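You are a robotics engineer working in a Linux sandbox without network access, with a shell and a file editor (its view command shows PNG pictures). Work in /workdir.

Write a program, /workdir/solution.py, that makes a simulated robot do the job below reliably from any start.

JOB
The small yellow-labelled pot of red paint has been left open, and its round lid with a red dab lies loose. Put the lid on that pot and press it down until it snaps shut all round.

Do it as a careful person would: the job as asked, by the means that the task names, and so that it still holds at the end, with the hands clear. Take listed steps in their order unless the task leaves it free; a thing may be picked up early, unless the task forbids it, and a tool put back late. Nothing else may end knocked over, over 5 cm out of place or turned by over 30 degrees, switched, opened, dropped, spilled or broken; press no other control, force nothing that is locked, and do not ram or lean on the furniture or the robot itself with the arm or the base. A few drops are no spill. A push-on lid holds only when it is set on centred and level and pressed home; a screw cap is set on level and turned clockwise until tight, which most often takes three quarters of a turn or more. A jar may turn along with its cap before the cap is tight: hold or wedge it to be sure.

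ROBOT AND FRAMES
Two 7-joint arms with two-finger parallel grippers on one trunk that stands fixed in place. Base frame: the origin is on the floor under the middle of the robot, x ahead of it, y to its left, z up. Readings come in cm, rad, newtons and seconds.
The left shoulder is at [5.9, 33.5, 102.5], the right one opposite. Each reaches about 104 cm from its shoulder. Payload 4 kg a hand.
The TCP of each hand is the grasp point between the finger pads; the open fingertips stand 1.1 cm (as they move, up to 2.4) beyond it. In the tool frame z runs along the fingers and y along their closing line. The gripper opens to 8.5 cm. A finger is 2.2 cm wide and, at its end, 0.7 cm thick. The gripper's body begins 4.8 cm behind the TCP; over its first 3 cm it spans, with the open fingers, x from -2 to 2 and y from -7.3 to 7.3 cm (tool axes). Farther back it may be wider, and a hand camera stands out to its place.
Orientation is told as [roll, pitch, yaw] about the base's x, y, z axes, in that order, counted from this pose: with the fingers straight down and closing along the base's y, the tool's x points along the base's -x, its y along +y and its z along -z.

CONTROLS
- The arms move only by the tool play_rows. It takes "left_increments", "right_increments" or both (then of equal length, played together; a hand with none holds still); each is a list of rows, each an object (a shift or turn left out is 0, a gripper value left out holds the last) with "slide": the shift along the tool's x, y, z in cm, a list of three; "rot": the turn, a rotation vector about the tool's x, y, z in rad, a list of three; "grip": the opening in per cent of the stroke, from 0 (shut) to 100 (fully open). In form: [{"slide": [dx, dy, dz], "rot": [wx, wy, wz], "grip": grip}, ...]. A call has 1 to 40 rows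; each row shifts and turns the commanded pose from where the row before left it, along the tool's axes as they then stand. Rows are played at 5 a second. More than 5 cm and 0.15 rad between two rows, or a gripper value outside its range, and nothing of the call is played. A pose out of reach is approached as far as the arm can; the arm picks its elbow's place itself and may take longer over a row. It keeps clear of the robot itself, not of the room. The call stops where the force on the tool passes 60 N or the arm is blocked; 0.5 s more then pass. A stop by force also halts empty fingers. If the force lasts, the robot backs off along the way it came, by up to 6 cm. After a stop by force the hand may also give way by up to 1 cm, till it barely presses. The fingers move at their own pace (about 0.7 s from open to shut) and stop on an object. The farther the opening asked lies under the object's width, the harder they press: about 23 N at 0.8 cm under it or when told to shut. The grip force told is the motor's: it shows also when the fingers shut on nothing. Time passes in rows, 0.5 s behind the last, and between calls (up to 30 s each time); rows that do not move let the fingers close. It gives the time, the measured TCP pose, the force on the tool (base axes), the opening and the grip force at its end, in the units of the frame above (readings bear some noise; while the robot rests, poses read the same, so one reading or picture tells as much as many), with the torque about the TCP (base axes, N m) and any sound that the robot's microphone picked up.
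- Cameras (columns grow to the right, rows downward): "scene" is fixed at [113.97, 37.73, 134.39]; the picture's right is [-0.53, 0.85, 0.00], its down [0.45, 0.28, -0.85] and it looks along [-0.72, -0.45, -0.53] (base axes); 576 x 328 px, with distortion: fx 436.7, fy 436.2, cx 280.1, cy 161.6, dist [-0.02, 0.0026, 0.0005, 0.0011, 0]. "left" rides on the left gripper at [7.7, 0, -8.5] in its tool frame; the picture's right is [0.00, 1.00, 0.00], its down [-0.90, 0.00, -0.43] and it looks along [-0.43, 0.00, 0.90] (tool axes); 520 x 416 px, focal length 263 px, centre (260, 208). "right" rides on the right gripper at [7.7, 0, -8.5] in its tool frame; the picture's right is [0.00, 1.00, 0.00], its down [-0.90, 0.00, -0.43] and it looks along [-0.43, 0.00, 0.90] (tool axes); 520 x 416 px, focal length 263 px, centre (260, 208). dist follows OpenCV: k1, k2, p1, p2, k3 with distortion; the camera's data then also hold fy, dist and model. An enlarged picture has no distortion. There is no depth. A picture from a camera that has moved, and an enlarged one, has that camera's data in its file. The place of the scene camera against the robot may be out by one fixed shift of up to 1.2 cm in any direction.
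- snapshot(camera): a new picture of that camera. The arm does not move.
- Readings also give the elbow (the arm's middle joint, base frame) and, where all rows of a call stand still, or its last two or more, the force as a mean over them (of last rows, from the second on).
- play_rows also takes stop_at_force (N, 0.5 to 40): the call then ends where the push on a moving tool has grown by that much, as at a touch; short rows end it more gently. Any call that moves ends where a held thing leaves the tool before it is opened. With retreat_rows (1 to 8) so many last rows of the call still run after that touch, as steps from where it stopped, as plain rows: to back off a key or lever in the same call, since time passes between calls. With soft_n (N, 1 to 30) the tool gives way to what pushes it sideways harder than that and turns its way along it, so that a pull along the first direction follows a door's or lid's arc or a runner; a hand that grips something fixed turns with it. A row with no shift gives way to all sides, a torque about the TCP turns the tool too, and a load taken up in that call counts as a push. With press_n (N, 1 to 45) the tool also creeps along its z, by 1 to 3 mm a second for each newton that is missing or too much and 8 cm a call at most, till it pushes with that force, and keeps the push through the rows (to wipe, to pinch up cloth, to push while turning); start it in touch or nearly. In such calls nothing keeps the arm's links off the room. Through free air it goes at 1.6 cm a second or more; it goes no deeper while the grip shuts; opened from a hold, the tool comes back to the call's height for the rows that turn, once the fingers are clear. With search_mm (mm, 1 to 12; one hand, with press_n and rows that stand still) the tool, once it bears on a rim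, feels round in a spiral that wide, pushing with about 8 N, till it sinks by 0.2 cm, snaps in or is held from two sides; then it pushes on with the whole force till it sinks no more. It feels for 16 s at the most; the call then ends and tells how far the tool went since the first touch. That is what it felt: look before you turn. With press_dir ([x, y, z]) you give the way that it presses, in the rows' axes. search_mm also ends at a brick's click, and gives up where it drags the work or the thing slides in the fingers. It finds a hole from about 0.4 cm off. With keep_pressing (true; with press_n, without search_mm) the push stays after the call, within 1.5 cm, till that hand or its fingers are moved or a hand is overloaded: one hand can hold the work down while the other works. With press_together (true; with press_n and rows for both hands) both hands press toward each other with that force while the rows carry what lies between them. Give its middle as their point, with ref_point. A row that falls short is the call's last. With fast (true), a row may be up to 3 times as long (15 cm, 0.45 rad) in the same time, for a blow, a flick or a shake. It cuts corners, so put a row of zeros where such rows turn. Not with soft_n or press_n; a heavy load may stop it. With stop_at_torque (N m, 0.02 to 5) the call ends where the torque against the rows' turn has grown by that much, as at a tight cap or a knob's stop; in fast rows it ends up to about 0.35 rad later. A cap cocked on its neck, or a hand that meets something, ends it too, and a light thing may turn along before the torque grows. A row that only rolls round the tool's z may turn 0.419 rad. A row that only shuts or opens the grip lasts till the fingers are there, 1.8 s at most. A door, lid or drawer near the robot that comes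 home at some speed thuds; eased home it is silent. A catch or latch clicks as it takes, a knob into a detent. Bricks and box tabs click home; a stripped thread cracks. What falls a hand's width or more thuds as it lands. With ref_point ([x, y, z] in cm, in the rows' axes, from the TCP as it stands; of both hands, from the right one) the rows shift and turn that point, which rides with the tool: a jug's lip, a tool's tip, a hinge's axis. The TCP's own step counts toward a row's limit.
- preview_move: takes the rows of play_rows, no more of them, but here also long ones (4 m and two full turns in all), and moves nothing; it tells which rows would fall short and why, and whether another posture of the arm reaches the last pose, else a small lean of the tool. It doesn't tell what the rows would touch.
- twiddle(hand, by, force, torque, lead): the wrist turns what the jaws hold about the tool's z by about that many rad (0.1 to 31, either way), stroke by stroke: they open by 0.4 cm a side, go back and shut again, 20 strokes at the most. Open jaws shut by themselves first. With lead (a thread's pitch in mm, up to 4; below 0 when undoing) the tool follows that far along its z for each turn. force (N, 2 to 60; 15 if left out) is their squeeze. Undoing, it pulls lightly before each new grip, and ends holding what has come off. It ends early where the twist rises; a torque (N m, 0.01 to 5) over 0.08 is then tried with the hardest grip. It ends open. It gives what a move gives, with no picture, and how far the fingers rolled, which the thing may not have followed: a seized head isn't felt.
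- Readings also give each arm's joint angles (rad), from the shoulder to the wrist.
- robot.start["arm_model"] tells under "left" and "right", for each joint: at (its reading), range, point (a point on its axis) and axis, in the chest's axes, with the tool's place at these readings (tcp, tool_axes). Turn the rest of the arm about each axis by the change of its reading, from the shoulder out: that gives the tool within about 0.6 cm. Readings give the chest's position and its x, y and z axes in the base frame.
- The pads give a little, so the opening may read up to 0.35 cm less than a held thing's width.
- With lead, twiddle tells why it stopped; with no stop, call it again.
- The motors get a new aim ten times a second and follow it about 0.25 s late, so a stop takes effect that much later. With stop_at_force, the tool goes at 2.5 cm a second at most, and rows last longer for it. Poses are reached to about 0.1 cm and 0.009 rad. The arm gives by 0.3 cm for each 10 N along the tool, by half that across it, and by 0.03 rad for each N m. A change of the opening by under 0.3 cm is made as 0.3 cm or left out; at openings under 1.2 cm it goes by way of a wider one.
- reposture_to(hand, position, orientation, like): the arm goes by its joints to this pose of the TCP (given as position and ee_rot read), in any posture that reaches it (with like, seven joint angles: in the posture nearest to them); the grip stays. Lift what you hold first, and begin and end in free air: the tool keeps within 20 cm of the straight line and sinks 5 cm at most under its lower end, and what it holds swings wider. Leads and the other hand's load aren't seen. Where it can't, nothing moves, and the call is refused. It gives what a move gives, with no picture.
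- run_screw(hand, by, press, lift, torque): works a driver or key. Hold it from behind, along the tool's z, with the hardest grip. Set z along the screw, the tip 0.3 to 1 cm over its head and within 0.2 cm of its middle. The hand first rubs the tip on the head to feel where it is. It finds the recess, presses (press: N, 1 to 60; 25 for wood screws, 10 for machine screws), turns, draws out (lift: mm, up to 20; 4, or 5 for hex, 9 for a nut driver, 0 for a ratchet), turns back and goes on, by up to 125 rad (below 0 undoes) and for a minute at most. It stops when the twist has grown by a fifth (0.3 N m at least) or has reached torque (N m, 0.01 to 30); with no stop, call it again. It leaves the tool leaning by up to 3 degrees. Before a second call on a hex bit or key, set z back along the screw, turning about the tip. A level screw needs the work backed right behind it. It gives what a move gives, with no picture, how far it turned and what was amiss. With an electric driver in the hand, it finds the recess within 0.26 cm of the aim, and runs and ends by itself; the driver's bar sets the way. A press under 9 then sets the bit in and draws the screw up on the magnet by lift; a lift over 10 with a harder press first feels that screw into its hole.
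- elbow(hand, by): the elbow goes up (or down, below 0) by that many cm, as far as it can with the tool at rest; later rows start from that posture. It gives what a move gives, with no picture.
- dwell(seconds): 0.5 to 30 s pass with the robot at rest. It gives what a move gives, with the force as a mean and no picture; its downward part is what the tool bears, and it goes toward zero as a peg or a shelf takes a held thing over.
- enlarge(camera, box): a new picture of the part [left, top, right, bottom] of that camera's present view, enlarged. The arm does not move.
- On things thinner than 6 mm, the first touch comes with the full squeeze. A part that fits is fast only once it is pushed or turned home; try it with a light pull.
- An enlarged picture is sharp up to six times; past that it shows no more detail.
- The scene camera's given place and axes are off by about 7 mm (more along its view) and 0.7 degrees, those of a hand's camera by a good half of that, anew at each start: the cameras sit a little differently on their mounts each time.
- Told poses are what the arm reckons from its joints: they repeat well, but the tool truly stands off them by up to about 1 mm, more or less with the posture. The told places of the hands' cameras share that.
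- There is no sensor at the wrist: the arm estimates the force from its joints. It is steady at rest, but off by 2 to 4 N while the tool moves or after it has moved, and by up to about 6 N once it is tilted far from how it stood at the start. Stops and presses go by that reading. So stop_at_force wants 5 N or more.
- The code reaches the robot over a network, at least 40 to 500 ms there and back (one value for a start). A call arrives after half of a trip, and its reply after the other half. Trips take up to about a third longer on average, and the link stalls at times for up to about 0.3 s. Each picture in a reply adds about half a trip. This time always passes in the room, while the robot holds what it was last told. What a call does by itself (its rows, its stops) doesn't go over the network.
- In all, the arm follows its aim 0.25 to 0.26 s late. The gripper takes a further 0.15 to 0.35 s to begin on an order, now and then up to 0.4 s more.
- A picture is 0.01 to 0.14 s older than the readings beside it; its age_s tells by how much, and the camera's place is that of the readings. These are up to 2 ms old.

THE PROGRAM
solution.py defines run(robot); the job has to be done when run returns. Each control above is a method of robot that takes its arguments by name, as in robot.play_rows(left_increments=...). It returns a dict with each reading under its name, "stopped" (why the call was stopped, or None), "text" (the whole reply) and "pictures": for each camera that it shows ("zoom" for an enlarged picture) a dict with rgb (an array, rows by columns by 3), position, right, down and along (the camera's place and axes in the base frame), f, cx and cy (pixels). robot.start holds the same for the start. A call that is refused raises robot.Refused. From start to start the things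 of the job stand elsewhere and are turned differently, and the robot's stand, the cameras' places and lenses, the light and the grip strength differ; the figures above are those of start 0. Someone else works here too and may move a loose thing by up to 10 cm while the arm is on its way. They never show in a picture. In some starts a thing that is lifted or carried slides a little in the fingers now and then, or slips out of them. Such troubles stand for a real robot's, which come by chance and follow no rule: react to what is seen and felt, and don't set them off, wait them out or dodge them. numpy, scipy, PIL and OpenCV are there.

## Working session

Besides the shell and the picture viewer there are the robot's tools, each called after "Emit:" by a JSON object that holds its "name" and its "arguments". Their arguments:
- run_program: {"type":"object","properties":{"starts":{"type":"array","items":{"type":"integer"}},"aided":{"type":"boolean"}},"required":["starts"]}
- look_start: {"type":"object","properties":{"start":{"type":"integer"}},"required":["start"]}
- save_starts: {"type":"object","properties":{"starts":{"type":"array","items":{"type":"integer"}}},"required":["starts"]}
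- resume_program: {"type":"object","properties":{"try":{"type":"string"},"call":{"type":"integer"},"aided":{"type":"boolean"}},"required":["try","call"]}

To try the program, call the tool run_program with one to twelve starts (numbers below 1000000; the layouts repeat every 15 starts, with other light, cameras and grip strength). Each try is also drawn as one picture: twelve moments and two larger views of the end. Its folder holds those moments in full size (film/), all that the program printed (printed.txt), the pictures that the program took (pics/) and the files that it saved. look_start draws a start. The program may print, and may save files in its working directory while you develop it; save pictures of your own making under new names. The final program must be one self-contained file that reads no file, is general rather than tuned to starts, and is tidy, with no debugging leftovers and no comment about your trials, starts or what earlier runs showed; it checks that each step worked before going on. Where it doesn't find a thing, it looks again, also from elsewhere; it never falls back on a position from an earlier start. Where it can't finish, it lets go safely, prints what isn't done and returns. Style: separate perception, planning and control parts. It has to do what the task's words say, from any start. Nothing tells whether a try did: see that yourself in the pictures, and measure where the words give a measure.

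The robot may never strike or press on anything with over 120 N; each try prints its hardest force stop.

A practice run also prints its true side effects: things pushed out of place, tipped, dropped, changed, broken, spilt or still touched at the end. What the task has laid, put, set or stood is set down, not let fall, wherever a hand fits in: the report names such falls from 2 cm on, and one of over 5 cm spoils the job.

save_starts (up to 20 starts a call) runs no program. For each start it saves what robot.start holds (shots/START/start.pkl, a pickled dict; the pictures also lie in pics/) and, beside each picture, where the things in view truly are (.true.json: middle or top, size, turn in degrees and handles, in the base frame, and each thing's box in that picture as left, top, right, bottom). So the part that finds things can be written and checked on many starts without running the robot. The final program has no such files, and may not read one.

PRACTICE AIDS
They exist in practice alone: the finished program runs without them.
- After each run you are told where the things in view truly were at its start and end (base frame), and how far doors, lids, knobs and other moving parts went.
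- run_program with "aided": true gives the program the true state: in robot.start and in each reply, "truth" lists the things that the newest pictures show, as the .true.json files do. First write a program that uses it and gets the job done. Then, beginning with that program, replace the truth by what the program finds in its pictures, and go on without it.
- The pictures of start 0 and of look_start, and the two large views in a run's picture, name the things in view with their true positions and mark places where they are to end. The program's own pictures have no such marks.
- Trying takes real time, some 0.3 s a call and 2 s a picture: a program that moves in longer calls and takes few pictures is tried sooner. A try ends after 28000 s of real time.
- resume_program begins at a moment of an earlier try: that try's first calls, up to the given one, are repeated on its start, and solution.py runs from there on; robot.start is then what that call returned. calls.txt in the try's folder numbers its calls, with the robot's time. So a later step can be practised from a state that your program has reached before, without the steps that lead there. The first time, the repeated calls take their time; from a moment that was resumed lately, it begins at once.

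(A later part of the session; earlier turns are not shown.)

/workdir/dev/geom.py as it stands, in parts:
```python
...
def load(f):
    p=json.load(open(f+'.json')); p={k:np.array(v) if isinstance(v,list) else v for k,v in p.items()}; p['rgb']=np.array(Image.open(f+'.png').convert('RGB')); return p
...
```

```bash
cd /workdir && ls && ls src dev && cat src/a_head.py && cat src/b_perc.py
```

```text
dev
pics
runs
shots
solution.py
src
start0
dev:
base.py
base2.py
bias.py
evalp.py
evalr.py
fing.py
geom.py
keys.py
sheet.py
tip.py

src:
a_head.py
b_perc.py
"""Put the loose lid on the open pot of red paint and press it until it snaps shut.

Lengths are in cm, angles in rad and forces in N, in the robot's base frame unless said otherwise.
"""
from dataclasses import dataclass

import cv2
import numpy as np
from scipy.ndimage import gaussian_filter1d, maximum_filter
from scipy.optimize import least_squares
from scipy.spatial.transform import Rotation

UP = np.array([0.0, 0.0, 1.0])

# The lid and the pot. A ring is a circular edge: its radius and its height over the top face.
LID_RADIUS, LID_HEIGHT = 3.5, 0.8
POT_RADIUS, POT_HEIGHT = 3.6, 5.8
LID_RINGS = ((3.54, -0.16), (3.39, 0.0), (2.985, 0.0), (2.79, -0.3))
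POT_RINGS = ((3.77, -0.15), (3.445, -0.08))
WORK_HEIGHT = 79.0  # the search for both spans some 10 cm above and below this

# The hand.
OPEN_GAP = 8.5
PAD_HALF_WIDTH = 1.1
TIP_OPEN, TIP_ON_LID, TIP_SHUT = 1.1, 1.62, 2.4  # how far the fingertips stand beyond the TCP


def unit(vector):
    return np.asarray(vector, float) / np.linalg.norm(vector)


def flat(vector):
    """The horizontal part of a vector."""
    return np.asarray(vector, float) * [1.0, 1.0, 0.0]


def turn(rotation_vector):
    return Rotation.from_rotvec(rotation_vector).as_matrix()


def turn_from_up(normal):
    """The smallest rotation that takes the vertical to this direction."""
    axis = np.cross(UP, normal)
    size = np.linalg.norm(axis)
    return np.eye(3) if size < 1e-9 else turn(axis / size * np.arctan2(size, normal[2]))


@dataclass
class Pose:
    """Where a tool is: its TCP, and its x, y and z axes as columns."""
    position: np.ndarray
    axes: np.ndarray

    def shifted(self, shift):
        return Pose(self.position + shift, self.axes)


@dataclass
class Disc:
    """The top face of the lid or of the pot's rim, and how much of its edges a picture bore out."""
    centre: np.ndarray
    normal: np.ndarray
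    support: float = 0.0

    @property
    def tilt(self):
        return float(np.arccos(np.clip(self.normal[2], -1.0, 1.0)))

    def points(self, x, y, height=0.0):
        local = np.stack(np.broadcast_arrays(x, y, height), axis=-1)
        return self.centre + local @ turn_from_up(self.normal).T

    def polar(self, radii, angles, height=0.0):
        """Points on circles round the middle, as angles by radii by 3."""
        return self.points(np.outer(np.cos(angles), radii), np.outer(np.sin(angles), radii), height)


def level_disc(centre):
    return Disc(np.asarray(centre, float), UP)


# ---------------------------------------------------------------------------------------------
# Perception
# ---------------------------------------------------------------------------------------------

ANGLES = np.linspace(0.0, 2 * np.pi, 120, endpoint=False)


class View:
    """A picture and its camera. `mount` corrects the told pose: a shift and a turn in its axes."""

    def __init__(self, picture, mount=np.zeros(6)):
        self.rgb = np.asarray(picture["rgb"], np.float32)
        told = np.stack([picture["right"], picture["down"], picture["along"]], axis=1)
        told = Rotation.from_matrix(told).as_matrix()
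        self.position = np.asarray(picture["position"], float) + told @ mount[:3]
        self.axes = told @ turn(mount[3:])
        self.focal = np.array([picture["f"], picture.get("fy", picture["f"])])
        self.middle = np.array([picture["cx"], picture["cy"]]) - 0.5
        self.radial = np.asarray(picture.get("dist", [0.0, 0.0]), float)[:2]
        self.size = np.array(self.rgb.shape[1::-1])

    def project(self, points):
        local = (points - self.position) @ self.axes
        ideal = np.clip(local[..., :2] / np.maximum(local[..., 2:], 1e-3), -1.5, 1.5)
        square = (ideal ** 2).sum(axis=-1, keepdims=True)
        return self.middle + self.focal * ideal * (1 + square * (self.radial[0] + square * self.radial[1]))

    def shows(self, points):
        pixels = self.project(points)
        return ((pixels >= 0) & (pixels <= self.size - 1)).all(axis=-1)

    def colours(self, points, blur=0.0):
        """The colours at a two-dimensional array of points."""
        image = cv2.GaussianBlur(self.rgb, (0, 0), blur) if blur > 0.4 else self.rgb
        return cv2.remap(image, self.project(points).astype(np.float32), None, cv2.INTER_LINEAR,
                         borderMode=cv2.BORDER_REPLICATE)

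    def shade(self, points):
        """The logarithm of the brightness at a two-dimensional array of points."""
        return np.log(self.colours(points).mean(axis=-1) + 20.0)

    def pixels_per_cm(self, point):
        return self.focal[0] / max((point - self.position) @ self.axes[:, 2], 1.0)

    def onto(self, points, centre, normal):
        """Where the lines of sight through these points meet a plane."""
        sight = points - self.position
        return self.position + sight * (((centre - self.position) @ normal) / (sight @ normal))[..., None]


def redness(colours):
    """About 0.6 on red paint; at or under 0 on grey, yellow and wood."""
    red, green, blue = np.moveaxis(colours, -1, 0)
    return (red - green - np.abs(green - blue)) / (red + 20.0)


def saturation(colours):
    return np.ptp(colours, axis=-1) / (colours.max(axis=-1) + 20.0)


def finger_outline(gap):
    """Points on the outline of the open pads as the hand camera sees it, with directions that
    lead off the pads there (tool axes)."""
    points, outward = [], []
    for side in (-1.0, 1.0):
        face = side * gap / 2
        for thickness in np.linspace(0.12, 0.5, 6):
            points.append([PAD_HALF_WIDTH - 0.11, face + side * thickness, TIP_OPEN - 0.19])
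            outward.append([0.78, 0.0, 0.63])
        for across in np.linspace(-0.45, 0.45, 8):
            points.append([across, face, TIP_OPEN])
            outward.append([0.0, -side, 0.0])
        for back in np.linspace(0.8, 2.8, 10):
            points.append([-PAD_HALF_WIDTH, face, TIP_OPEN - back])
            outward.append([0.0, -side, 0.0])
    return np.array(points), np.array(outward)


def calibrate_mount(view, tool, gap):
    """How a hand camera sits off its told pose, from where it sees its own open fingers.

    Returns the correction for a View, or None where the fingers do not stand out.
    """
    local, outward = finger_outline(gap)
    points, outward = tool.position + local @ tool.axes.T, outward @ tool.axes.T

    def as_seen(where, mount):
        """Where the uncorrected view shows these points if the camera has that correction."""
        return view.position + ((where - view.position) @ view.axes - mount[:3]) @ turn(mount[3:]) @ view.axes.T

    def misses(mount):
        return ((as_seen(points, mount) - edges) * across).sum(axis=1)

    shifts = np.stack(np.meshgrid(*[np.arange(-1.4, 1.41, 0.1)] * 3), axis=-1).reshape(-1, 3)
    shifted = points - (shifts @ view.axes.T)[:, None]
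    contrast = np.clip(view.shade(shifted + 0.08 * outward) - view.shade(shifted - 0.08 * outward), -0.6, 0.6)
    mount = np.r_[shifts[contrast.mean(axis=1).argmax()], np.zeros(3)]
    prior = np.array([0.02, 0.02, 0.02, 20.0, 20.0, 1.4])
    for span in (0.25, 0.15, 0.08):
        offsets = np.arange(-span, span, 0.005)
        lines = as_seen(points, mount)[:, None] + outward[:, None] * offsets[:, None]
        steps = gaussian_filter1d(view.shade(lines), 4.0, axis=1, order=1)
        edges = lines[np.arange(len(lines)), steps.argmax(axis=1)]
        sight = edges - view.position
        across = np.cross(sight, np.cross(outward, sight))
        across /= np.linalg.norm(across, axis=1, keepdims=True)
        mount = least_squares(lambda m: np.r_[misses(m), prior * m], mount, loss="soft_l1", f_scale=0.01).x
    on_edge = (np.abs(misses(mount)) < 0.03) & (steps.max(axis=1) > 0.015)
    return mount if on_edge.mean() > 0.75 else None


def ring_peaks(view, rings, plane, half_width, resolution, scales, count):
    """Discs near a plane whose rings run along edges in the picture, the best first.

    The picture is redrawn square to the plane; a scale is a disc's apparent size there, and so
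    tells how much nearer to the camera it lies.
    """
    ticks = np.arange(-half_width, half_width, 1.0 / resolution)
    grid = plane.points(*np.meshgrid(ticks, ticks))
    patch = view.colours(grid, blur=0.5 * view.pixels_per_cm(plane.centre) / resolution)
    gx = cv2.Sobel(patch, -1, 1, 0, scale=1 / 8)
    gy = cv2.Sobel(patch, -1, 0, 1, scale=1 / 8)
    weight = view.shows(grid) / ((gx ** 2 + gy ** 2).sum(axis=-1) + 80.0)
    straight = ((gx ** 2 - gy ** 2).sum(axis=-1) * weight).astype(np.float32)
    slanted = ((2 * gx * gy).sum(axis=-1) * weight).astype(np.float32)

    eye = (view.position - plane.centre) @ turn_from_up(plane.normal)
    scores = []
    for scale in scales:
        reach = int(scale * (rings[0][0] + 0.4) * resolution) + 3
        x, y = np.meshgrid(*[np.arange(-reach, reach + 1) / resolution] * 2)
        kernel = np.zeros(x.shape, complex)
        for radius, height in rings:
            rise = scale * height / eye[2]
            offset = (x + rise * eye[0]) + 1j * (y + rise * eye[1])
            band = np.exp(-0.5 * ((np.abs(offset) - scale * radius * (1 + rise)) * resolution / 0.7) ** 2)
            kernel += band * np.exp(2j * np.angle(offset)) / (band.sum() * len(rings))
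        scores.append(cv2.filter2D(straight, -1, kernel.real, borderType=cv2.BORDER_CONSTANT)
                      + cv2.filter2D(slanted, -1, kernel.imag, borderType=cv2.BORDER_CONSTANT))
    best, scale_index = np.max(scores, axis=0), np.argmax(scores, axis=0)
    rows, columns = np.nonzero((best == maximum_filter(best, int(2 * resolution))) & (best > 0.15))
    order = np.argsort(-best[rows, columns])[:count]
    return [Disc(view.position + (grid[r, c] - view.position) / scales[scale_index[r, c]], plane.normal, best[r, c])
            for r, c in zip(rows[order], columns[order])]


def ring_edges(view, disc, ring, span, paint_inside):
    """The edge nearest to a ring at each angle, and its strength (1 is clear)."""
    radius, height = ring
    step = 0.33 / view.pixels_per_cm(disc.centre)
    count = int(span / step) + 8
    offsets = np.arange(-count, count + 1) * step
    points = disc.polar(radius + offsets, ANGLES, height)
    colours = view.colours(points)
    if paint_inside:
        slope = -150.0 * gaussian_filter1d(np.clip(redness(colours), 0.0, 0.5), 2.5, axis=1, order=1)
    else:
        colours = gaussian_filter1d(colours, 0.6, axis=0, mode="wrap")
        slope = np.linalg.norm(gaussian_filter1d(colours, 2.5, axis=1, order=1), axis=-1)
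    peaks = (slope == maximum_filter(slope, (1, 3))) & (np.abs(offsets) <= span + step)
    chosen = (peaks * slope * np.exp(-0.5 * (offsets / span) ** 2)).argmax(axis=1)
    index = np.arange(len(ANGLES)), chosen
    return points[index], np.clip(slope[index] / 2.0, 0.0, 1.0) * peaks[index] * view.shows(points[index])


def fit_disc(view, rings, guess, spans, may_tilt=False):
    """Moves a disc until its rings lie on the picture's edges."""
    def disc_of(x):
        return Disc(x[:3], unit([*x[3:], 1.0]) if may_tilt else guess.normal)

    def misses(x):
        disc = disc_of(x)
        result = []
        for (radius, height), (points, _) in zip(rings, edges):
            middle = disc.centre + height * disc.normal
            result.append(np.linalg.norm(view.onto(points, middle, disc.normal) - middle, axis=1) - radius)
        return np.array(result)

    x = np.r_[guess.centre, guess.normal[:2] / guess.normal[2]] if may_tilt else guess.centre
    pixel = 1.0 / view.pixels_per_cm(guess.centre)
    for span in spans:
        edges = [ring_edges(view, disc_of(x), ring, max(span, 1.2 * pixel), ring is POT_RINGS[1]) for ring in rings]
        strength = np.array([s for _, s in edges])
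        start = x
        x = least_squares(lambda v: np.r_[(misses(v) * strength).ravel(), 0.01 * (v - start)], x,
                          loss="soft_l1", f_scale=max(0.15 * span, 0.3 * pixel)).x
    disc = disc_of(x)
    disc.support = float((strength * (np.abs(misses(x)) < max(0.025, 0.7 * pixel))).mean())
    return disc


def looks_like_lid(view, disc):
    """A red dab on bare metal."""
    face = view.colours(disc.polar(np.linspace(0.2, 2.5, 14), ANGLES, -0.3))
    flange = view.colours(disc.polar(np.linspace(3.05, 3.3, 3), ANGLES))
    dab = redness(face) > 0.12
    return (0.08 < dab.mean() < 0.85 and (dab | (saturation(face) < 0.35)).mean() > 0.85
            and ((saturation(flange) < 0.35) & (redness(flange) < 0.15)).mean() > 0.8)


def looks_like_open_pot(view, disc):
    """Red (or glare) up to a metal rim, over a yellow label wherever the wall is in sight."""
    mouth = view.colours(disc.polar(np.linspace(0.3, 3.15, 14), ANGLES))
    paint = redness(mouth) > 0.25
    if paint[:, -3:].mean() < 0.6 or (paint | (mouth[..., 0] > 200)).mean() < 0.9:
        return False
    if (redness(view.colours(disc.polar([3.65], ANGLES))) > 0.3).mean() > 0.3:
        return False
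    eye = view.position - disc.centre
    if np.arctan2(np.hypot(*eye[:2]), eye[2]) < 0.45:
        return True
    facing = np.arctan2(eye[1], eye[0]) + np.linspace(-0.8, 0.8, 24)
    wall = view.colours(disc.polar(np.full(6, POT_RADIUS), facing, -np.linspace(1.5, 4.5, 6)))
    return ((redness(wall) < 0.15) & (wall[..., 1] > 1.3 * wall[..., 2])).mean() > 0.25


def spot(view, rings, looks_right, around, half_width):
    """The level disc of this kind that a wide picture shows best near a place, or None."""
    peaks = ring_peaks(view, rings, level_disc(around), half_width, 7.0, np.geomspace(0.74, 1.4, 24), 12)
    for peak in peaks:
        disc = fit_disc(view, rings, peak, (0.3, 0.15))
        if disc.support > 0.4 and looks_right(view, disc):
            return disc
    return None


def spot_lid(view, around, half_width):
    return spot(view, (LID_RINGS[0], LID_RINGS[2]), looks_like_lid, around, half_width)


def spot_pot(view, around, half_width):
    return spot(view, POT_RINGS, looks_like_open_pot, around, half_width)


def measure_pot(view, guess):
    """The pot's rim, from an enlarged picture of it, or None."""
    for peak in ring_peaks(view, POT_RINGS, guess, 7.0, 16.0, np.geomspace(0.86, 1.16, 21), 2):
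        disc = fit_disc(view, POT_RINGS, peak, (0.25, 0.12, 0.06, 0.05))
        if disc.support > 0.5 and looks_like_open_pot(view, disc):
            return disc
    return None


def measure_lid(view, guess):
    """The lid and its tilt, from an enlarged picture of it, or None."""
    leanings = [guess.normal] + [unit([0.2 * np.cos(a), 0.2 * np.sin(a), 1.0]) for a in ANGLES[::20]]
    best = None
    for normal in leanings:
        for peak in ring_peaks(view, LID_RINGS, Disc(guess.centre, normal), 6.5, 20.0,
                               np.geomspace(0.88, 1.14, 21), 1):
            disc = fit_disc(view, LID_RINGS, peak, (0.12, 0.08, 0.07, 0.05, 0.04), may_tilt=True)
            if looks_like_lid(view, disc) and (best is None or disc.support > best.support):
                best = disc
        if best is not None and best.support > 0.55 and best.tilt < 0.06:
            break
    return best if best is not None and best.support > 0.3 else None


def behind(view, points, centre, normal, radius):
    """Whether the lines of sight through these points pass through a disc."""
    return np.linalg.norm(view.onto(points, centre, normal) - centre, axis=-1) < radius


def measure_rim_under(view, lid, pot):
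    """The rim, from as much of its dark outer edge as shows beside the lid, or None."""
    (radius, height), (lid_radius, lid_height) = POT_RINGS[0], LID_RINGS[0]
    spokes = level_disc(np.zeros(3)).polar([1.0], ANGLES)[:, 0]
    centre = pot.centre
    for span, step in ((1.0, 0.05), (0.08, 0.01)):
        centres = level_disc(centre).points(*np.meshgrid(*[np.arange(-span, span + 1e-6, step)] * 2)).reshape(-1, 3)
        edge = (centres + height * UP)[:, None] + radius * spokes
        contrast = np.clip(view.shade(edge + 0.04 * spokes) - view.shade(edge - 0.04 * spokes), -0.6, 0.6)
        contrast[behind(view, edge, lid.centre + lid_height * lid.normal, lid.normal, lid_radius + 0.04)] = 0.0
        scores = contrast.mean(axis=1)
        centre = centres[scores.argmax()]
    return Disc(centre, UP, scores.max()) if scores.max() > 0.12 else None


def paint_shows_beside(view, lid, pot):
    """Whether paint is in sight round the lid where this pot would show none."""
    points = pot.polar(np.linspace(4.0, 7.5, 15), ANGLES)
    free = view.shows(points) & ~behind(view, points, lid.centre, lid.normal, LID_RADIUS + 0.2)
    for depth in np.linspace(0.0, POT_HEIGHT, 5):
        free &= ~behind(view, points, pot.centre - depth * UP, UP, POT_RADIUS + 0.35)
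    return (free & (redness(view.colours(points)) > 0.3)).mean() > 0.01
```

```bash
cd /workdir && cat dev/base.py && echo ------------- && cat dev/base2.py && echo ------------- && cat solution.py
```

```text
import numpy as np, pickle
from scipy.spatial.transform import Rotation as Rot
R0 = np.diag([-1.0, 1.0, -1.0])
def rot_of(rpy): return Rot.from_euler('xyz', rpy).as_matrix() @ R0
def lean(heading, tilt): return Rot.from_euler('z', heading).as_matrix() @ Rot.from_euler('y', -tilt).as_matrix() @ R0
class Arm:
    def __init__(s, robot, side):
        s.robot=robot; s.side=side; s.last=robot.start
        s.shoulder=np.array([5.9, 33.5 if side=='left' else -33.5, 102.5])
    @property
    def p(s): return np.array(s.last[s.side+'_position'],float)
    @property
    def R(s): return rot_of(s.last[s.side+'_ee_rot'])
    def rows(s,p,R,step=4.0,turn=0.12,p0=None,Ra=None):
        p0=s.p if p0 is None else p0; Ra=s.R if Ra is None else Ra
        w=Rot.from_matrix(Ra.T@R).as_rotvec(); d=np.array(p)-p0
        n=int(max(1,np.ceil(np.linalg.norm(d)/step),np.ceil(np.linalg.norm(w)/turn)))
        out=[]
        for k in range(n):
            Rk=Ra@Rot.from_rotvec(w*k/n).as_matrix()
            out.append({'slide':(Rk.T@d/n).tolist(),'rot':(w/n).tolist()})
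        return out
    def play(s,rows,**kw):
        s.last=s.robot.play_rows(**{s.side+'_increments':rows},**kw); return s.last
    def move(s,p,R=None,step=4.0,grip=None,**kw):
        R=s.R if R is None else R
        rows=s.rows(p,R,step)
        if grip is not None: rows[0]['grip']=grip
        r=s.play(rows,**kw)
        print('move',s.side,np.round(p,2),'err',np.round(s.p-p,2),np.round(Rot.from_matrix(s.R@R.T).as_rotvec(),3),r['stopped'],r[s.side+'_force'],r[s.side+'_joint angles'],list(r.get('pictures',{})),r['clock'])
        return r
    def heading(s,p): return np.arctan2(p[1]-s.shoulder[1],p[0]-s.shoulder[0])
def truth(r,name):
    for t in r.get('truth',[]):
        if t['name']==name: return t
def project(pic,P):
    d=np.asarray(P,float)-pic['position']; z=d@pic['along']
    return np.stack([pic['cx']+pic['f']*(d@pic['right'])/z,pic['cy']+pic['f']*(d@pic['down'])/z],-1)
def ori(heading,tilt,roll=np.pi): return lean(heading,tilt)@Rot.from_euler('z',roll).as_matrix()
def show(a,tag):
    r=a.last; s=a.side
    print(tag,'p',r[s+'_position'],'rot',r[s+'_ee_rot'],'F',r[s+'_force'],'T',r[s+'_torque'],'gap',r[s+'_finger_gap'],r[s+'_finger_force'],'stop',r['stopped'],'t',r['clock'])
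    extra=[l for l in r['text'].split('\n') if not l.startswith(('left','right','chest','clock'))]
    if extra: print('    ',extra)
    for n in ('red paint pot lid','red paint pot'):
        t=truth(r,n)
        if t: print('    ',n,t['centre'],t['tilt'],t['foot_top_z'],{k:v for k,v in t.items() if k not in('name','centre','tilt','foot_top_z','size','box')})
def snap(a,c=None,half=None):
    r=a.robot.snapshot(camera=a.side)
    for n in ('red paint pot lid','red paint pot'):
        t=truth(r,n)
        if t: print('   snap',n,t['centre'],t['tilt'],t['foot_top_z'])
    return r
def scenezoom(robot,c,half=48):
    u,v=project(robot.snapshot(camera='scene')['pictures']['scene'],c)
    u=np.clip(u,half,576-half); v=np.clip(v,half*.6,328-half*.6)
    return robot.enlarge(camera='scene',box=[int(u-half),int(v-half*.6),int(u+half),int(v+half*.6)])
-------------
import numpy as np, pickle
from scipy.spatial.transform import Rotation as Rot
R0 = np.diag([-1.0, 1.0, -1.0])
def rot_of(rpy): return Rot.from_euler('xyz', rpy).as_matrix() @ R0
def lean(heading, tilt): return Rot.from_euler('z', heading).as_matrix() @ Rot.from_euler('y', -tilt).as_matrix() @ R0
class Arm:
    def __init__(s, robot, side):
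        s.robot=robot; s.side=side; s.last=robot.start if side+'_position' in robot.start else robot.dwell(seconds=0.5)
        s.shoulder=np.array([5.9, 33.5 if side=='left' else -33.5, 102.5])
    @property
    def p(s): return np.array(s.last[s.side+'_position'],float)
    @property
    def R(s): return rot_of(s.last[s.side+'_ee_rot'])
    def rows(s,p,R,step=4.0,turn=0.12,p0=None,Ra=None):
        p0=s.p if p0 is None else p0; Ra=s.R if Ra is None else Ra
        w=Rot.from_matrix(Ra.T@R).as_rotvec(); d=np.array(p)-p0
        n=int(max(1,np.ceil(np.linalg.norm(d)/step),np.ceil(np.linalg.norm(w)/turn)))
        out=[]
        for k in range(n):
            Rk=Ra@Rot.from_rotvec(w*k/n).as_matrix()
            out.append({'slide':(Rk.T@d/n).tolist(),'rot':(w/n).tolist()})
        return out
    def play(s,rows,**kw):
        s.last=s.robot.play_rows(**{s.side+'_increments':rows},**kw); return s.last
    def move(s,p,R=None,step=4.0,grip=None,**kw):
        R=s.R if R is None else R
        rows=s.rows(p,R,step)
        if grip is not None: rows[0]['grip']=grip
        r=s.play(rows,**kw)
        print('move',s.side,np.round(p,2),'err',np.round(s.p-p,2),np.round(Rot.from_matrix(s.R@R.T).as_rotvec(),3),r['stopped'],r[s.side+'_force'],r[s.side+'_joint angles'],list(r.get('pictures',{})),r['clock'])
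        return r
    def heading(s,p): return np.arctan2(p[1]-s.shoulder[1],p[0]-s.shoulder[0])
def truth(r,name):
    for t in r.get('truth',[]):
        if t['name']==name: return t
def project(pic,P):
    d=np.asarray(P,float)-pic['position']; z=d@pic['along']
    return np.stack([pic['cx']+pic['f']*(d@pic['right'])/z,pic['cy']+pic['f']*(d@pic['down'])/z],-1)
def ori(heading,tilt,roll=np.pi): return lean(heading,tilt)@Rot.from_euler('z',roll).as_matrix()
def show(a,tag):
    r=a.last; s=a.side
    print(tag,'p',r[s+'_position'],'rot',r[s+'_ee_rot'],'F',r[s+'_force'],'T',r[s+'_torque'],'gap',r[s+'_finger_gap'],r[s+'_finger_force'],'stop',r['stopped'],'t',r['clock'])
    extra=[l for l in r['text'].split('\n') if not l.startswith(('left','right','chest','clock'))]
    if extra: print('    ',extra)
    for n in ('red paint pot lid','red paint pot'):
        t=truth(r,n)
        if t: print('    ',n,t['centre'],t['tilt'],t['foot_top_z'],{k:v for k,v in t.items() if k not in('name','centre','tilt','foot_top_z','size','box')})
def snap(a,c=None,half=None):
    r=a.robot.snapshot(camera=a.side)
    for n in ('red paint pot lid','red paint pot'):
        t=truth(r,n)
        if t: print('   snap',n,t['centre'],t['tilt'],t['foot_top_z'])
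    return r
def scenezoom(robot,c,half=48):
    u,v=project(robot.snapshot(camera='scene')['pictures']['scene'],c)
    u=np.clip(u,half,576-half); v=np.clip(v,half*.6,328-half*.6)
    return robot.enlarge(camera='scene',box=[int(u-half),int(v-half*.6),int(u+half),int(v+half*.6)])
KEYS={0: [49.74, -21.99], 1: [53.48, -38.36], 2: [48.73, -24.09], 3: [41.14, -20.61], 4: [49.06, -23.41], 5: [48.61, -24.34], 6: [41.82, -19.14], 7: [39.99, -22.73], 8: [51.81, -34.3], 9: [42.17, -18.33], 10: [43.6, -14.68], 11: [40.31, -22.18], 12: [41.87, -19.03], 13: [43.92, -13.6], 14: [52.73, -34.03]}
LID,POT='red paint pot lid','red paint pot'
class Arm2(Arm):
    def __init__(s,robot,side):
        super().__init__(robot,side); s.cp,s.cR=s.p,s.R
    def go(s,p,R=None,step=4.0,settle=2,grip=None,**kw):
        R=s.cR if R is None else R
        rows=s.rows(p,R,step,p0=s.cp,Ra=s.cR)+[{}]*settle
        if grip is not None: rows[0]['grip']=grip
        r=s.play(rows,**kw); s.cp,s.cR=np.array(p,float),R
        if r['stopped'] or np.linalg.norm(s.p-s.cp)>0.2:
            print('  off',np.round(s.p-s.cp,2),(r['stopped'] or '')[:70]); s.cp=s.p
        return r
    def need(s,p,lim=71.5):
        h=s.heading(p)
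        for t in np.arange(0.3,1.2,0.01):
            if np.linalg.norm(p-30.95*ori(h,t)[:,2]-s.shoulder)<lim: break
        return t

def tcp(corner,R,reach): return corner-R@np.array([-1.1,0,reach])
def st(a,tag):
    l,p=truth(a.last,LID),truth(a.last,POT)
    print(tag,a.p,a.last[a.side+'_force'],'lid',l and (l['centre'],l['tilt'],l['foot_top_z']),'pot',p and p['centre'][:2],[x for x in a.last['text'].split('\n') if 'heard' in x or 'search' in x or 'touch' in x],(a.last['stopped'] or '')[25:60])
-------------
import numpy as np, pickle
from scipy.spatial.transform import Rotation as Rot
R0 = np.diag([-1.0, 1.0, -1.0])
def rot_of(rpy): return Rot.from_euler('xyz', rpy).as_matrix() @ R0
def lean(heading, tilt): return Rot.from_euler('z', heading).as_matrix() @ Rot.from_euler('y', -tilt).as_matrix() @ R0
class Arm:
    def __init__(s, robot, side):
        s.robot=robot; s.side=side; s.last=robot.start if side+'_position' in robot.start else robot.dwell(seconds=0.5)
        s.shoulder=np.array([5.9, 33.5 if side=='left' else -33.5, 102.5])
    @property
    def p(s): return np.array(s.last[s.side+'_position'],float)
    @property
    def R(s): return rot_of(s.last[s.side+'_ee_rot'])
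    def rows(s,p,R,step=4.0,turn=0.12,p0=None,Ra=None):
        p0=s.p if p0 is None else p0; Ra=s.R if Ra is None else Ra
        w=Rot.from_matrix(Ra.T@R).as_rotvec(); d=np.array(p)-p0
        n=int(max(1,np.ceil(np.linalg.norm(d)/step),np.ceil(np.linalg.norm(w)/turn)))
        out=[]
        for k in range(n):
            Rk=Ra@Rot.from_rotvec(w*k/n).as_matrix()
            out.append({'slide':(Rk.T@d/n).tolist(),'rot':(w/n).tolist()})
        return out
    def play(s,rows,**kw):
        s.last=s.robot.play_rows(**{s.side+'_increments':rows},**kw); return s.last
    def move(s,p,R=None,step=4.0,grip=None,**kw):
        R=s.R if R is None else R
        rows=s.rows(p,R,step)
        if grip is not None: rows[0]['grip']=grip
        r=s.play(rows,**kw)
        print('move',s.side,np.round(p,2),'err',np.round(s.p-p,2),np.round(Rot.from_matrix(s.R@R.T).as_rotvec(),3),r['stopped'],r[s.side+'_force'],r[s.side+'_joint angles'],list(r.get('pictures',{})),r['clock'])
        return r
    def heading(s,p): return np.arctan2(p[1]-s.shoulder[1],p[0]-s.shoulder[0])
def truth(r,name):
    for t in r.get('truth',[]):
        if t['name']==name: return t
def project(pic,P):
    d=np.asarray(P,float)-pic['position']; z=d@pic['along']
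    return np.stack([pic['cx']+pic['f']*(d@pic['right'])/z,pic['cy']+pic['f']*(d@pic['down'])/z],-1)
def ori(heading,tilt,roll=np.pi): return lean(heading,tilt)@Rot.from_euler('z',roll).as_matrix()
def show(a,tag):
    r=a.last; s=a.side
    print(tag,'p',r[s+'_position'],'rot',r[s+'_ee_rot'],'F',r[s+'_force'],'T',r[s+'_torque'],'gap',r[s+'_finger_gap'],r[s+'_finger_force'],'stop',r['stopped'],'t',r['clock'])
    extra=[l for l in r['text'].split('\n') if not l.startswith(('left','right','chest','clock'))]
    if extra: print('    ',extra)
    for n in ('red paint pot lid','red paint pot'):
        t=truth(r,n)
        if t: print('    ',n,t['centre'],t['tilt'],t['foot_top_z'],{k:v for k,v in t.items() if k not in('name','centre','tilt','foot_top_z','size','box')})
def snap(a,c=None,half=None):
    r=a.robot.snapshot(camera=a.side)
    for n in ('red paint pot lid','red paint pot'):
        t=truth(r,n)
        if t: print('   snap',n,t['centre'],t['tilt'],t['foot_top_z'])
    return r
def scenezoom(robot,c,half=48):
    u,v=project(robot.snapshot(camera='scene')['pictures']['scene'],c)
    u=np.clip(u,half,576-half); v=np.clip(v,half*.6,328-half*.6)
    return robot.enlarge(camera='scene',box=[int(u-half),int(v-half*.6),int(u+half),int(v+half*.6)])
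KEYS={0: [49.74, -21.99], 1: [53.48, -38.36], 2: [48.73, -24.09], 3: [41.14, -20.61], 4: [49.06, -23.41], 5: [48.61, -24.34], 6: [41.82, -19.14], 7: [39.99, -22.73], 8: [51.81, -34.3], 9: [42.17, -18.33], 10: [43.6, -14.68], 11: [40.31, -22.18], 12: [41.87, -19.03], 13: [43.92, -13.6], 14: [52.73, -34.03]}
LID,POT='red paint pot lid','red paint pot'
class Arm2(Arm):
    def __init__(s,robot,side):
        super().__init__(robot,side); s.cp,s.cR=s.p,s.R
    def go(s,p,R=None,step=4.0,settle=2,grip=None,**kw):
        R=s.cR if R is None else R
        rows=s.rows(p,R,step,p0=s.cp,Ra=s.cR)+[{}]*settle
        if grip is not None: rows[0]['grip']=grip
        r=s.play(rows,**kw); s.cp,s.cR=np.array(p,float),R
        if r['stopped'] or np.linalg.norm(s.p-s.cp)>0.2:
            print('  off',np.round(s.p-s.cp,2),(r['stopped'] or '')[:70]); s.cp=s.p
        return r
    def need(s,p,lim=71.5):
        h=s.heading(p)
        for t in np.arange(0.3,1.2,0.01):
            if np.linalg.norm(p-30.95*ori(h,t)[:,2]-s.shoulder)<lim: break
        return t

def tcp(corner,R,reach): return corner-R@np.array([-1.1,0,reach])
def st(a,tag):
    l,p=truth(a.last,LID),truth(a.last,POT)
    print(tag,a.p,a.last[a.side+'_force'],'lid',l and (l['centre'],l['tilt'],l['foot_top_z']),'pot',p and p['centre'][:2],[x for x in a.last['text'].split('\n') if 'heard' in x or 'search' in x or 'touch' in x],(a.last['stopped'] or '')[25:60])
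def run(robot):
    a=Arm2(robot,'right'); a.play([{'grip':0}]); a.cp=a.p
    for trial in range(3):
        lid=np.array(truth(a.last,LID)['centre'])+[0,0,.4]; pot=np.array(truth(a.last,POT)['centre'])
        h=a.heading(lid); th=a.need(lid+[0,0,5]); R=ori(h,th); fw=np.array([np.cos(h),np.sin(h),0])
        off=(pot-lid)*[1,1,0]; n=np.linalg.norm(off); tilted=truth(a.last,LID)['tilt']>2
        at=lid-(off/n*(3.25) if tilted else 0)
        a.go(tcp(at+[0,0,1.5],R,2.4),R); st(a,'free')
        a.go(a.cp-[0,0,2.0],step=0.2,settle=0,stop_at_force=6); st(a,'touch'); p0=a.p
        d=np.array([0,0,-1.])-0.23*fw; d/=np.linalg.norm(d)
        a.play([{}]*4,press_n=6,press_dir=(R.T@d).tolist()); st(a,'lean')
        for k in range(4):
            e=(p0+off-a.p)*[1,1,0]
            if np.linalg.norm(e)<0.05: break
            a.play([{'slide':(R.T@e/2).tolist()}]*2+[{}]); st(a,'drag')
        if not tilted:
            a.play([{}]*6,press_n=20,press_dir=(R.T@d).tolist()); st(a,'press')
        done='snap' in a.last['text']
        a.cp=a.p; a.go(a.cp-4.5*d); st(a,'up')
        if done: break
```

```bash
cd /workdir && ls runs && cat dev/evalp.py && echo ---- && cat dev/evalr.py && echo ---- && cat dev/geom.py && python3 - <<'E'
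import pickle,pprint
s=pickle.load(open('shots/0/start.pkl','rb'))
print(s.keys())
pprint.pprint(s['arm_model'],width=200,compact=True)
print(s['text'][:1500])
print({k:{kk:(vv if kk!='rgb' else vv.shape) for kk,vv in v.items()} for k,v in s['pictures'].items()})
E
```

```text
002_start0
003_start0
004_start0
005_start0
006_start0
006_start1
006_start10
006_start11
006_start2
006_start3
006_start4
006_start5
006_start6
006_start7
006_start8
006_start9
007_start8
008_start8
009_start5
010_start11
011_start3
import pickle,glob,time,sys
exec(open('src/a_head.py').read()+open('src/b_perc.py').read())
np.set_printoptions(precision=2,suppress=True,floatmode='fixed',sign=' ')
LID,POT='red paint pot lid','red paint pot'
E={}
for f in sorted(glob.glob('runs/006_start*/data.pkl'),key=lambda s:int(s.split('start')[1].split('/')[0])):
    D={d['tag']:d for d in pickle.load(open(f,'rb'))}
    if 'fingers' not in D: continue
    d=D['fingers']; m=calibrate_mount(View(d['pic']),Pose(d['p'],d['R']),d['gap'])
    o=f[14:16]+' '
    for tag,name,fn in (('survey',LID,spot_lid),('survey',POT,spot_pot),('lid',LID,measure_lid),('lid_low',LID,measure_lid),('held2',LID,measure_lid),('pot',POT,measure_pot),('set',LID,measure_lid)):
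        d=D[tag]; t=d['truth'][name]; c=np.array(t['centre'])+[0,0,0.4 if name==LID else 2.9]; v=View(d['pic'],m)
        t0=time.time()
        r=fn(v,np.array([78,0,79.]),40) if tag=='survey' else fn(v,level_disc(c+[0.5,-0.5,0.5]))
        E.setdefault('time '+tag,[]).append(time.time()-t0)
        if r is None: o+='%s NONE | '%tag; continue
        e=r.centre-c
        if tag!='survey' and name==LID: e=r.centre-0.4*r.normal-t['centre']
        E.setdefault(tag+name[13:],[]).append(e)
        if tag!='lid_low': o+='%s s%.2f'%(e,r.support)+(' %.0f/%d'%(np.degrees(r.tilt),t['tilt']) if fn is measure_lid else '')+'|'
        if tag=='held2': eh=e
        if tag=='pot': E.setdefault('rel',[]).append(e-eh)
    print(o)
for k,v in E.items(): print(k,np.mean(v,0),np.std(v,0))
----
import pickle,glob,time,sys
exec(open('src/a_head.py').read()+open('src/b_perc.py').read())
np.set_printoptions(precision=2,suppress=True,floatmode='fixed',sign=' ')
LID,POT='red paint pot lid','red paint pot'
for f in sorted(glob.glob('runs/006_start*/data.pkl'),key=lambda s:int(s.split('start')[1].split('/')[0])):
    D={d['tag']:d for d in pickle.load(open(f,'rb'))}
    if 'fingers' not in D or 'start6' in f: continue
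    d=D['fingers']; m=calibrate_mount(View(d['pic']),Pose(d['p'],d['R']),d['gap'])
    o=f[14:16]+' '
    for tag in ('set','shut'):
        d=D[tag]; v=View(d['pic'],m); l=np.array(d['truth'][LID]['centre']); p=np.array(d['truth'][POT]['centre'])
        lid=measure_lid(v,level_disc(l+[0,0,.4])); pot=measure_rim_under(v,lid,level_disc(p+[.3,.3,2.9]))
        o+='%s meas %s true %s s%.2f dz %.2f/%.1f| '%(tag,(lid.centre-.4*lid.normal-pot.centre)[:2],(l-p)[:2],pot.support,lid.centre[2]-82.9,l[2]+.4-82.9) if pot else 'NONE|'
    d=D['hover_wide']; v=View(d['pic'],m); lid=measure_lid(v,level_disc(np.array(d['truth'][LID]['centre'])+[0,0,.4]))
    print(o,paint_shows_beside(v,lid,level_disc(np.array(d['truth'][POT]['centre'])+[0,0,2.9])))
print('scene')
for i in range(15):
    d=pickle.load(open(f'shots/{i}/start.pkl','rb')); v=View(d['pictures']['scene'])
    t0=time.time(); l=spot_lid(v,np.array([80,0,79.]),40); p=spot_pot(v,np.array([80,0,79.]),40)
    print(i,l and l.centre,p and p.centre,round(time.time()-t0,1))
----
import pickle,numpy as np,cv2,glob,json
from PIL import Image
from scipy.optimize import least_squares
from scipy.ndimage import map_coordinates, gaussian_filter1d
def load(f):
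    p=json.load(open(f+'.json')); p={k:np.array(v) if isinstance(v,list) else v for k,v in p.items()}; p['rgb']=np.array(Image.open(f+'.png').convert('RGB')); return p
def proj(pic,P):
    d=P-pic['position']; z=d@pic['along']
    return np.stack([pic['cx']+pic['f']*(d@pic['right'])/z,pic['cy']+pic['f']*(d@pic['down'])/z],-1)-0.5
A=np.linspace(0,2*np.pi,120,endpoint=False); U=np.stack([np.cos(A),np.sin(A),0*A],1)
def edges(pic,c,r,h,w):
    s=np.arange(-w,w+1e-6,0.005)
    uv=proj(pic,c+[0,0,h]+U[:,None]*(r+s)[None,:,None])
    pr=np.stack([map_coordinates(pic['rgb'][...,k].astype(float),[uv[...,1],uv[...,0]],order=1) for k in range(3)],-1)
    g=np.linalg.norm(gaussian_filter1d(pr,3,axis=1,order=1),axis=2); k=g.argmax(1)
    return uv[np.arange(len(A)),k],g.max(1)
def fit(pic,c,rings,ws):
    rings=np.array(rings,float); x=np.r_[c,rings[1:].ravel()]
    for w in ws:
        rr=np.vstack([rings[:1],x[3:].reshape(-1,2)])
        E=[edges(pic,x[:3],r,h,w) for r,h in rr]
        def res(x):
            rr=np.vstack([rings[:1],x[3:].reshape(-1,2)]); o=[]
            for (r,h),(e,g) in zip(rr,E):
                d=pic['along']+np.outer((e[:,0]+.5-pic['cx'])/pic['f'],pic['right'])+np.outer((e[:,1]+.5-pic['cy'])/pic['f'],pic['down'])
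                P=pic['position']+d*((x[2]+h-pic['position'][2])/d[:,2])[:,None]
                o.append((np.linalg.norm(P[:,:2]-x[:2],axis=1)-r)*np.minimum(g,1))
            return np.concatenate(o)
        x=least_squares(res,x,loss='cauchy',f_scale=0.01).x
    rr=np.vstack([rings[:1],x[3:].reshape(-1,2)]); print(x[:3].round(2),rr.round(3).tolist(),np.median(abs(res(x))).round(4))
    im=cv2.resize(pic['rgb'],None,fx=1.5,fy=1.5,interpolation=cv2.INTER_CUBIC)
    for r,h in rr:
        for u,v in proj(pic,x[:3]+[0,0,h]+U*r)[::2]: cv2.circle(im,(int((u+.5)*1.5),int((v+.5)*1.5)),1,(0,0,255),-1)
    return im
def init(pic,c,r):
    best=None
    g=cv2.GaussianBlur(pic['rgb'].astype(np.float32),(0,0),1.5); m=np.sqrt((cv2.Sobel(g,-1,1,0)**2+cv2.Sobel(g,-1,0,1)**2).sum(2)); m=np.minimum(m,150)
    G=np.stack(np.meshgrid(*[np.arange(-.7,.71,.035)]*3),-1).reshape(-1,3)
    uv=np.round(proj(pic,(c+G)[:,None]+U[None,::3]*r)).astype(int)
    return (c+G)[m[np.clip(uv[...,1],0,415),np.clip(uv[...,0],0,519)].mean(1).argmax()]
p=load('runs/002_start0/pics/005_zoom'); c=init(p,np.array([72,7,76.6]),3.5)
a=fit(p,c,[(3.5,0),(3.3,0.1),(2.95,0.1),(2.72,-0.2)],(0.1,0.08,0.06,0.05,0.04))
p=load('runs/002_start0/pics/016_zoom'); c=init(p,np.array([76.5,-7.2,82.7]),3.6)
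b=fit(p,c,[(3.6,0),(3.33,0.1)],(0.1,0.08,0.06,0.05,0.04))
cv2.imwrite('/tmp/s.png',np.hstack([a,b])[:,:,::-1])
for s in (0,2,3,4,5,7):
    D={d['tag']:d for d in pickle.load(open(f'runs/006_start{s}/data.pkl','rb'))}
    t=D['pot']['truth']['red paint pot']; p=D['pot']['pic']
    fit(p,init(p,np.array(t['centre'])+[0,0,2.7],3.6),[(3.6,0),(3.33,0.1)],(0.1,0.08,0.06,0.05,0.04))
dict_keys(['stopped', 'text', 'clock', 'left_position', 'left_ee_rot', 'left_force', 'left_torque', 'left_finger_gap', 'left_finger_force', 'left_joint angles', 'left_elbow', 'right_position', 'right_ee_rot', 'right_force', 'right_torque', 'right_finger_gap', 'right_finger_force', 'right_joint angles', 'right_elbow', 'chest position', 'chest axes', 'pictures', 'arm_model'])
{'left': {'at': [-0.11118, 0.3365, -0.4482, 1.41651, 0.14504, 1.42087, 2.80492],
          'axis': [[0.0, 0.0, -1.0], [-0.111, 0.9938, 0.0], [0.3282, 0.0367, 0.9439], [0.3065, 0.9411, -0.1431], [0.9333, -0.3266, -0.149], [0.3303, 0.9439, -0.0003], [0.0001, -0.0003, -1.0]],
          'point': [[6.0, 33.0, -12.84], [5.94, 33.53, 0.0], [12.77, 34.94, 19.86], [19.48, 35.11, 39.81], [38.74, 27.7, 36.79], [48.62, 24.23, 35.21], [48.62, 24.2, 18.47]],
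          'range': [[-3.05433, 3.05433], [-2.19911, 2.19911], [-3.05433, 3.05433], [0.03491, 2.53073], [-3.05433, 3.05433], [-2.04204, 2.04204], [-3.05433, 3.05433]],
          'slides': [False, False, False, False, False, False, False],
          'tcp': [48.62, 24.2, 4.26],
          'tool_axes': [[-1.0, -0.0001, -0.0001], [-0.0001, 1.0, -0.0003], [0.0001, -0.0003, -1.0]]},
 'right': {'at': [-0.3379, 0.51191, -0.94283, 1.44967, 0.41574, 1.38684, 2.52479],
           'axis': [[0.0, 0.0, 1.0], [0.3314, 0.9435, 0.0], [-0.4622, 0.1624, -0.8718], [-0.4709, 0.7881, 0.3964], [-0.8018, -0.5697, 0.1803], [-0.5794, 0.8151, -0.0008], [-0.0026, -0.0008, 1.0]],
           'point': [[6.0, -33.0, -12.84], [5.82, -33.51, 0.0], [15.33, -37.52, 18.34], [24.76, -40.44, 36.93], [41.17, -28.06, 33.43], [49.65, -22.01, 31.52], [49.69, -21.98, 14.77]],
           'range': [[-3.05433, 3.05433], [-2.19911, 2.19911], [-3.05433, 3.05433], [0.03491, 2.53073], [-3.05433, 3.05433], [-2.04204, 2.04204], [-3.05433, 3.05433]],
           'slides': [False, False, False, False, False, False, False],
           'tcp': [49.72, -21.97, 0.57],
           'tool_axes': [[-1.0, -0.0011, -0.0026], [-0.0011, 1.0, 0.0008], [0.0026, 0.0008, -1.0]]}}
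clock: 0.0
left_position: [48.63, 24.19, 106.72]
left_ee_rot: [0.0, 0.0, 0.0]
left_force: [0.0, 0.0, 0.0]
left_torque: [0.0, 0.0, 0.0]
left_finger_gap: 8.51
left_finger_force: 0.0
left_joint angles: [-0.112, 0.337, -0.449, 1.417, 0.145, 1.421, 2.805]
left_elbow: [19.5, 35.09, 142.31]
right_position: [49.74, -21.99, 103.05]
right_ee_rot: [0.0, -0.002, 0.002]
right_force: [0.0, 0.0, 0.0]
right_torque: [0.0, 0.0, 0.0]
right_finger_gap: 8.51
right_finger_force: 0.0
right_joint angles: [-0.339, 0.511, -0.942, 1.45, 0.415, 1.388, 2.525]
right_elbow: [24.79, -40.41, 139.41]
chest position: [-0.0, -0.01, 102.46]
chest axes: [[1.0, -0.0002, 0.0], [0.0002, 1.0, 0.0], [0.0, 0.0, 1.0]]
{'scene': {'position': array([113.97,  37.73, 134.39]), 'right': array([-0.5279,  0.8493,  0.    ]), 'down': array([ 0.4533,  0.2817, -0.8457]), 'along': array([-0.7183, -0.4464, -0.5337]), 'f': 436.7, 'cx': 280.1, 'cy': 161.6, 'fy': 436.2, 'dist': array([-0.02  ,  0.0026,  0.0005,  0.0011,  0.    ]), 'model': 'radial', 'age_s': 0.087, 'rgb': (328, 576, 3)}, 'right': {'position': array([ 42.02, -21.91, 111.46]), 'right': array([-9.e-04,  1.e+00,  8.e-04]), 'down': array([9.016e-01, 5.000e-04, 4.327e-01]), 'along': array([ 0.4327,  0.0011, -0.9016]), 'f': 262.6, 'cx': 260.0, 'cy': 208.0, 'age_s': 0.095, 'rgb': (416, 520, 3)}, 'left': {'position': array([ 41.1 ,  24.2 , 115.25]), 'right': array([ 1.e-04,  1.e+00, -4.e-04]), 'down': array([9.027e-01, 1.000e-04, 4.303e-01]), 'along': array([ 4.303e-01, -4.000e-04, -9.027e-01]), 'f': 262.6, 'cx': 260.0, 'cy': 208.0, 'age_s': 0.091, 'rgb': (416, 520, 3)}}
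```

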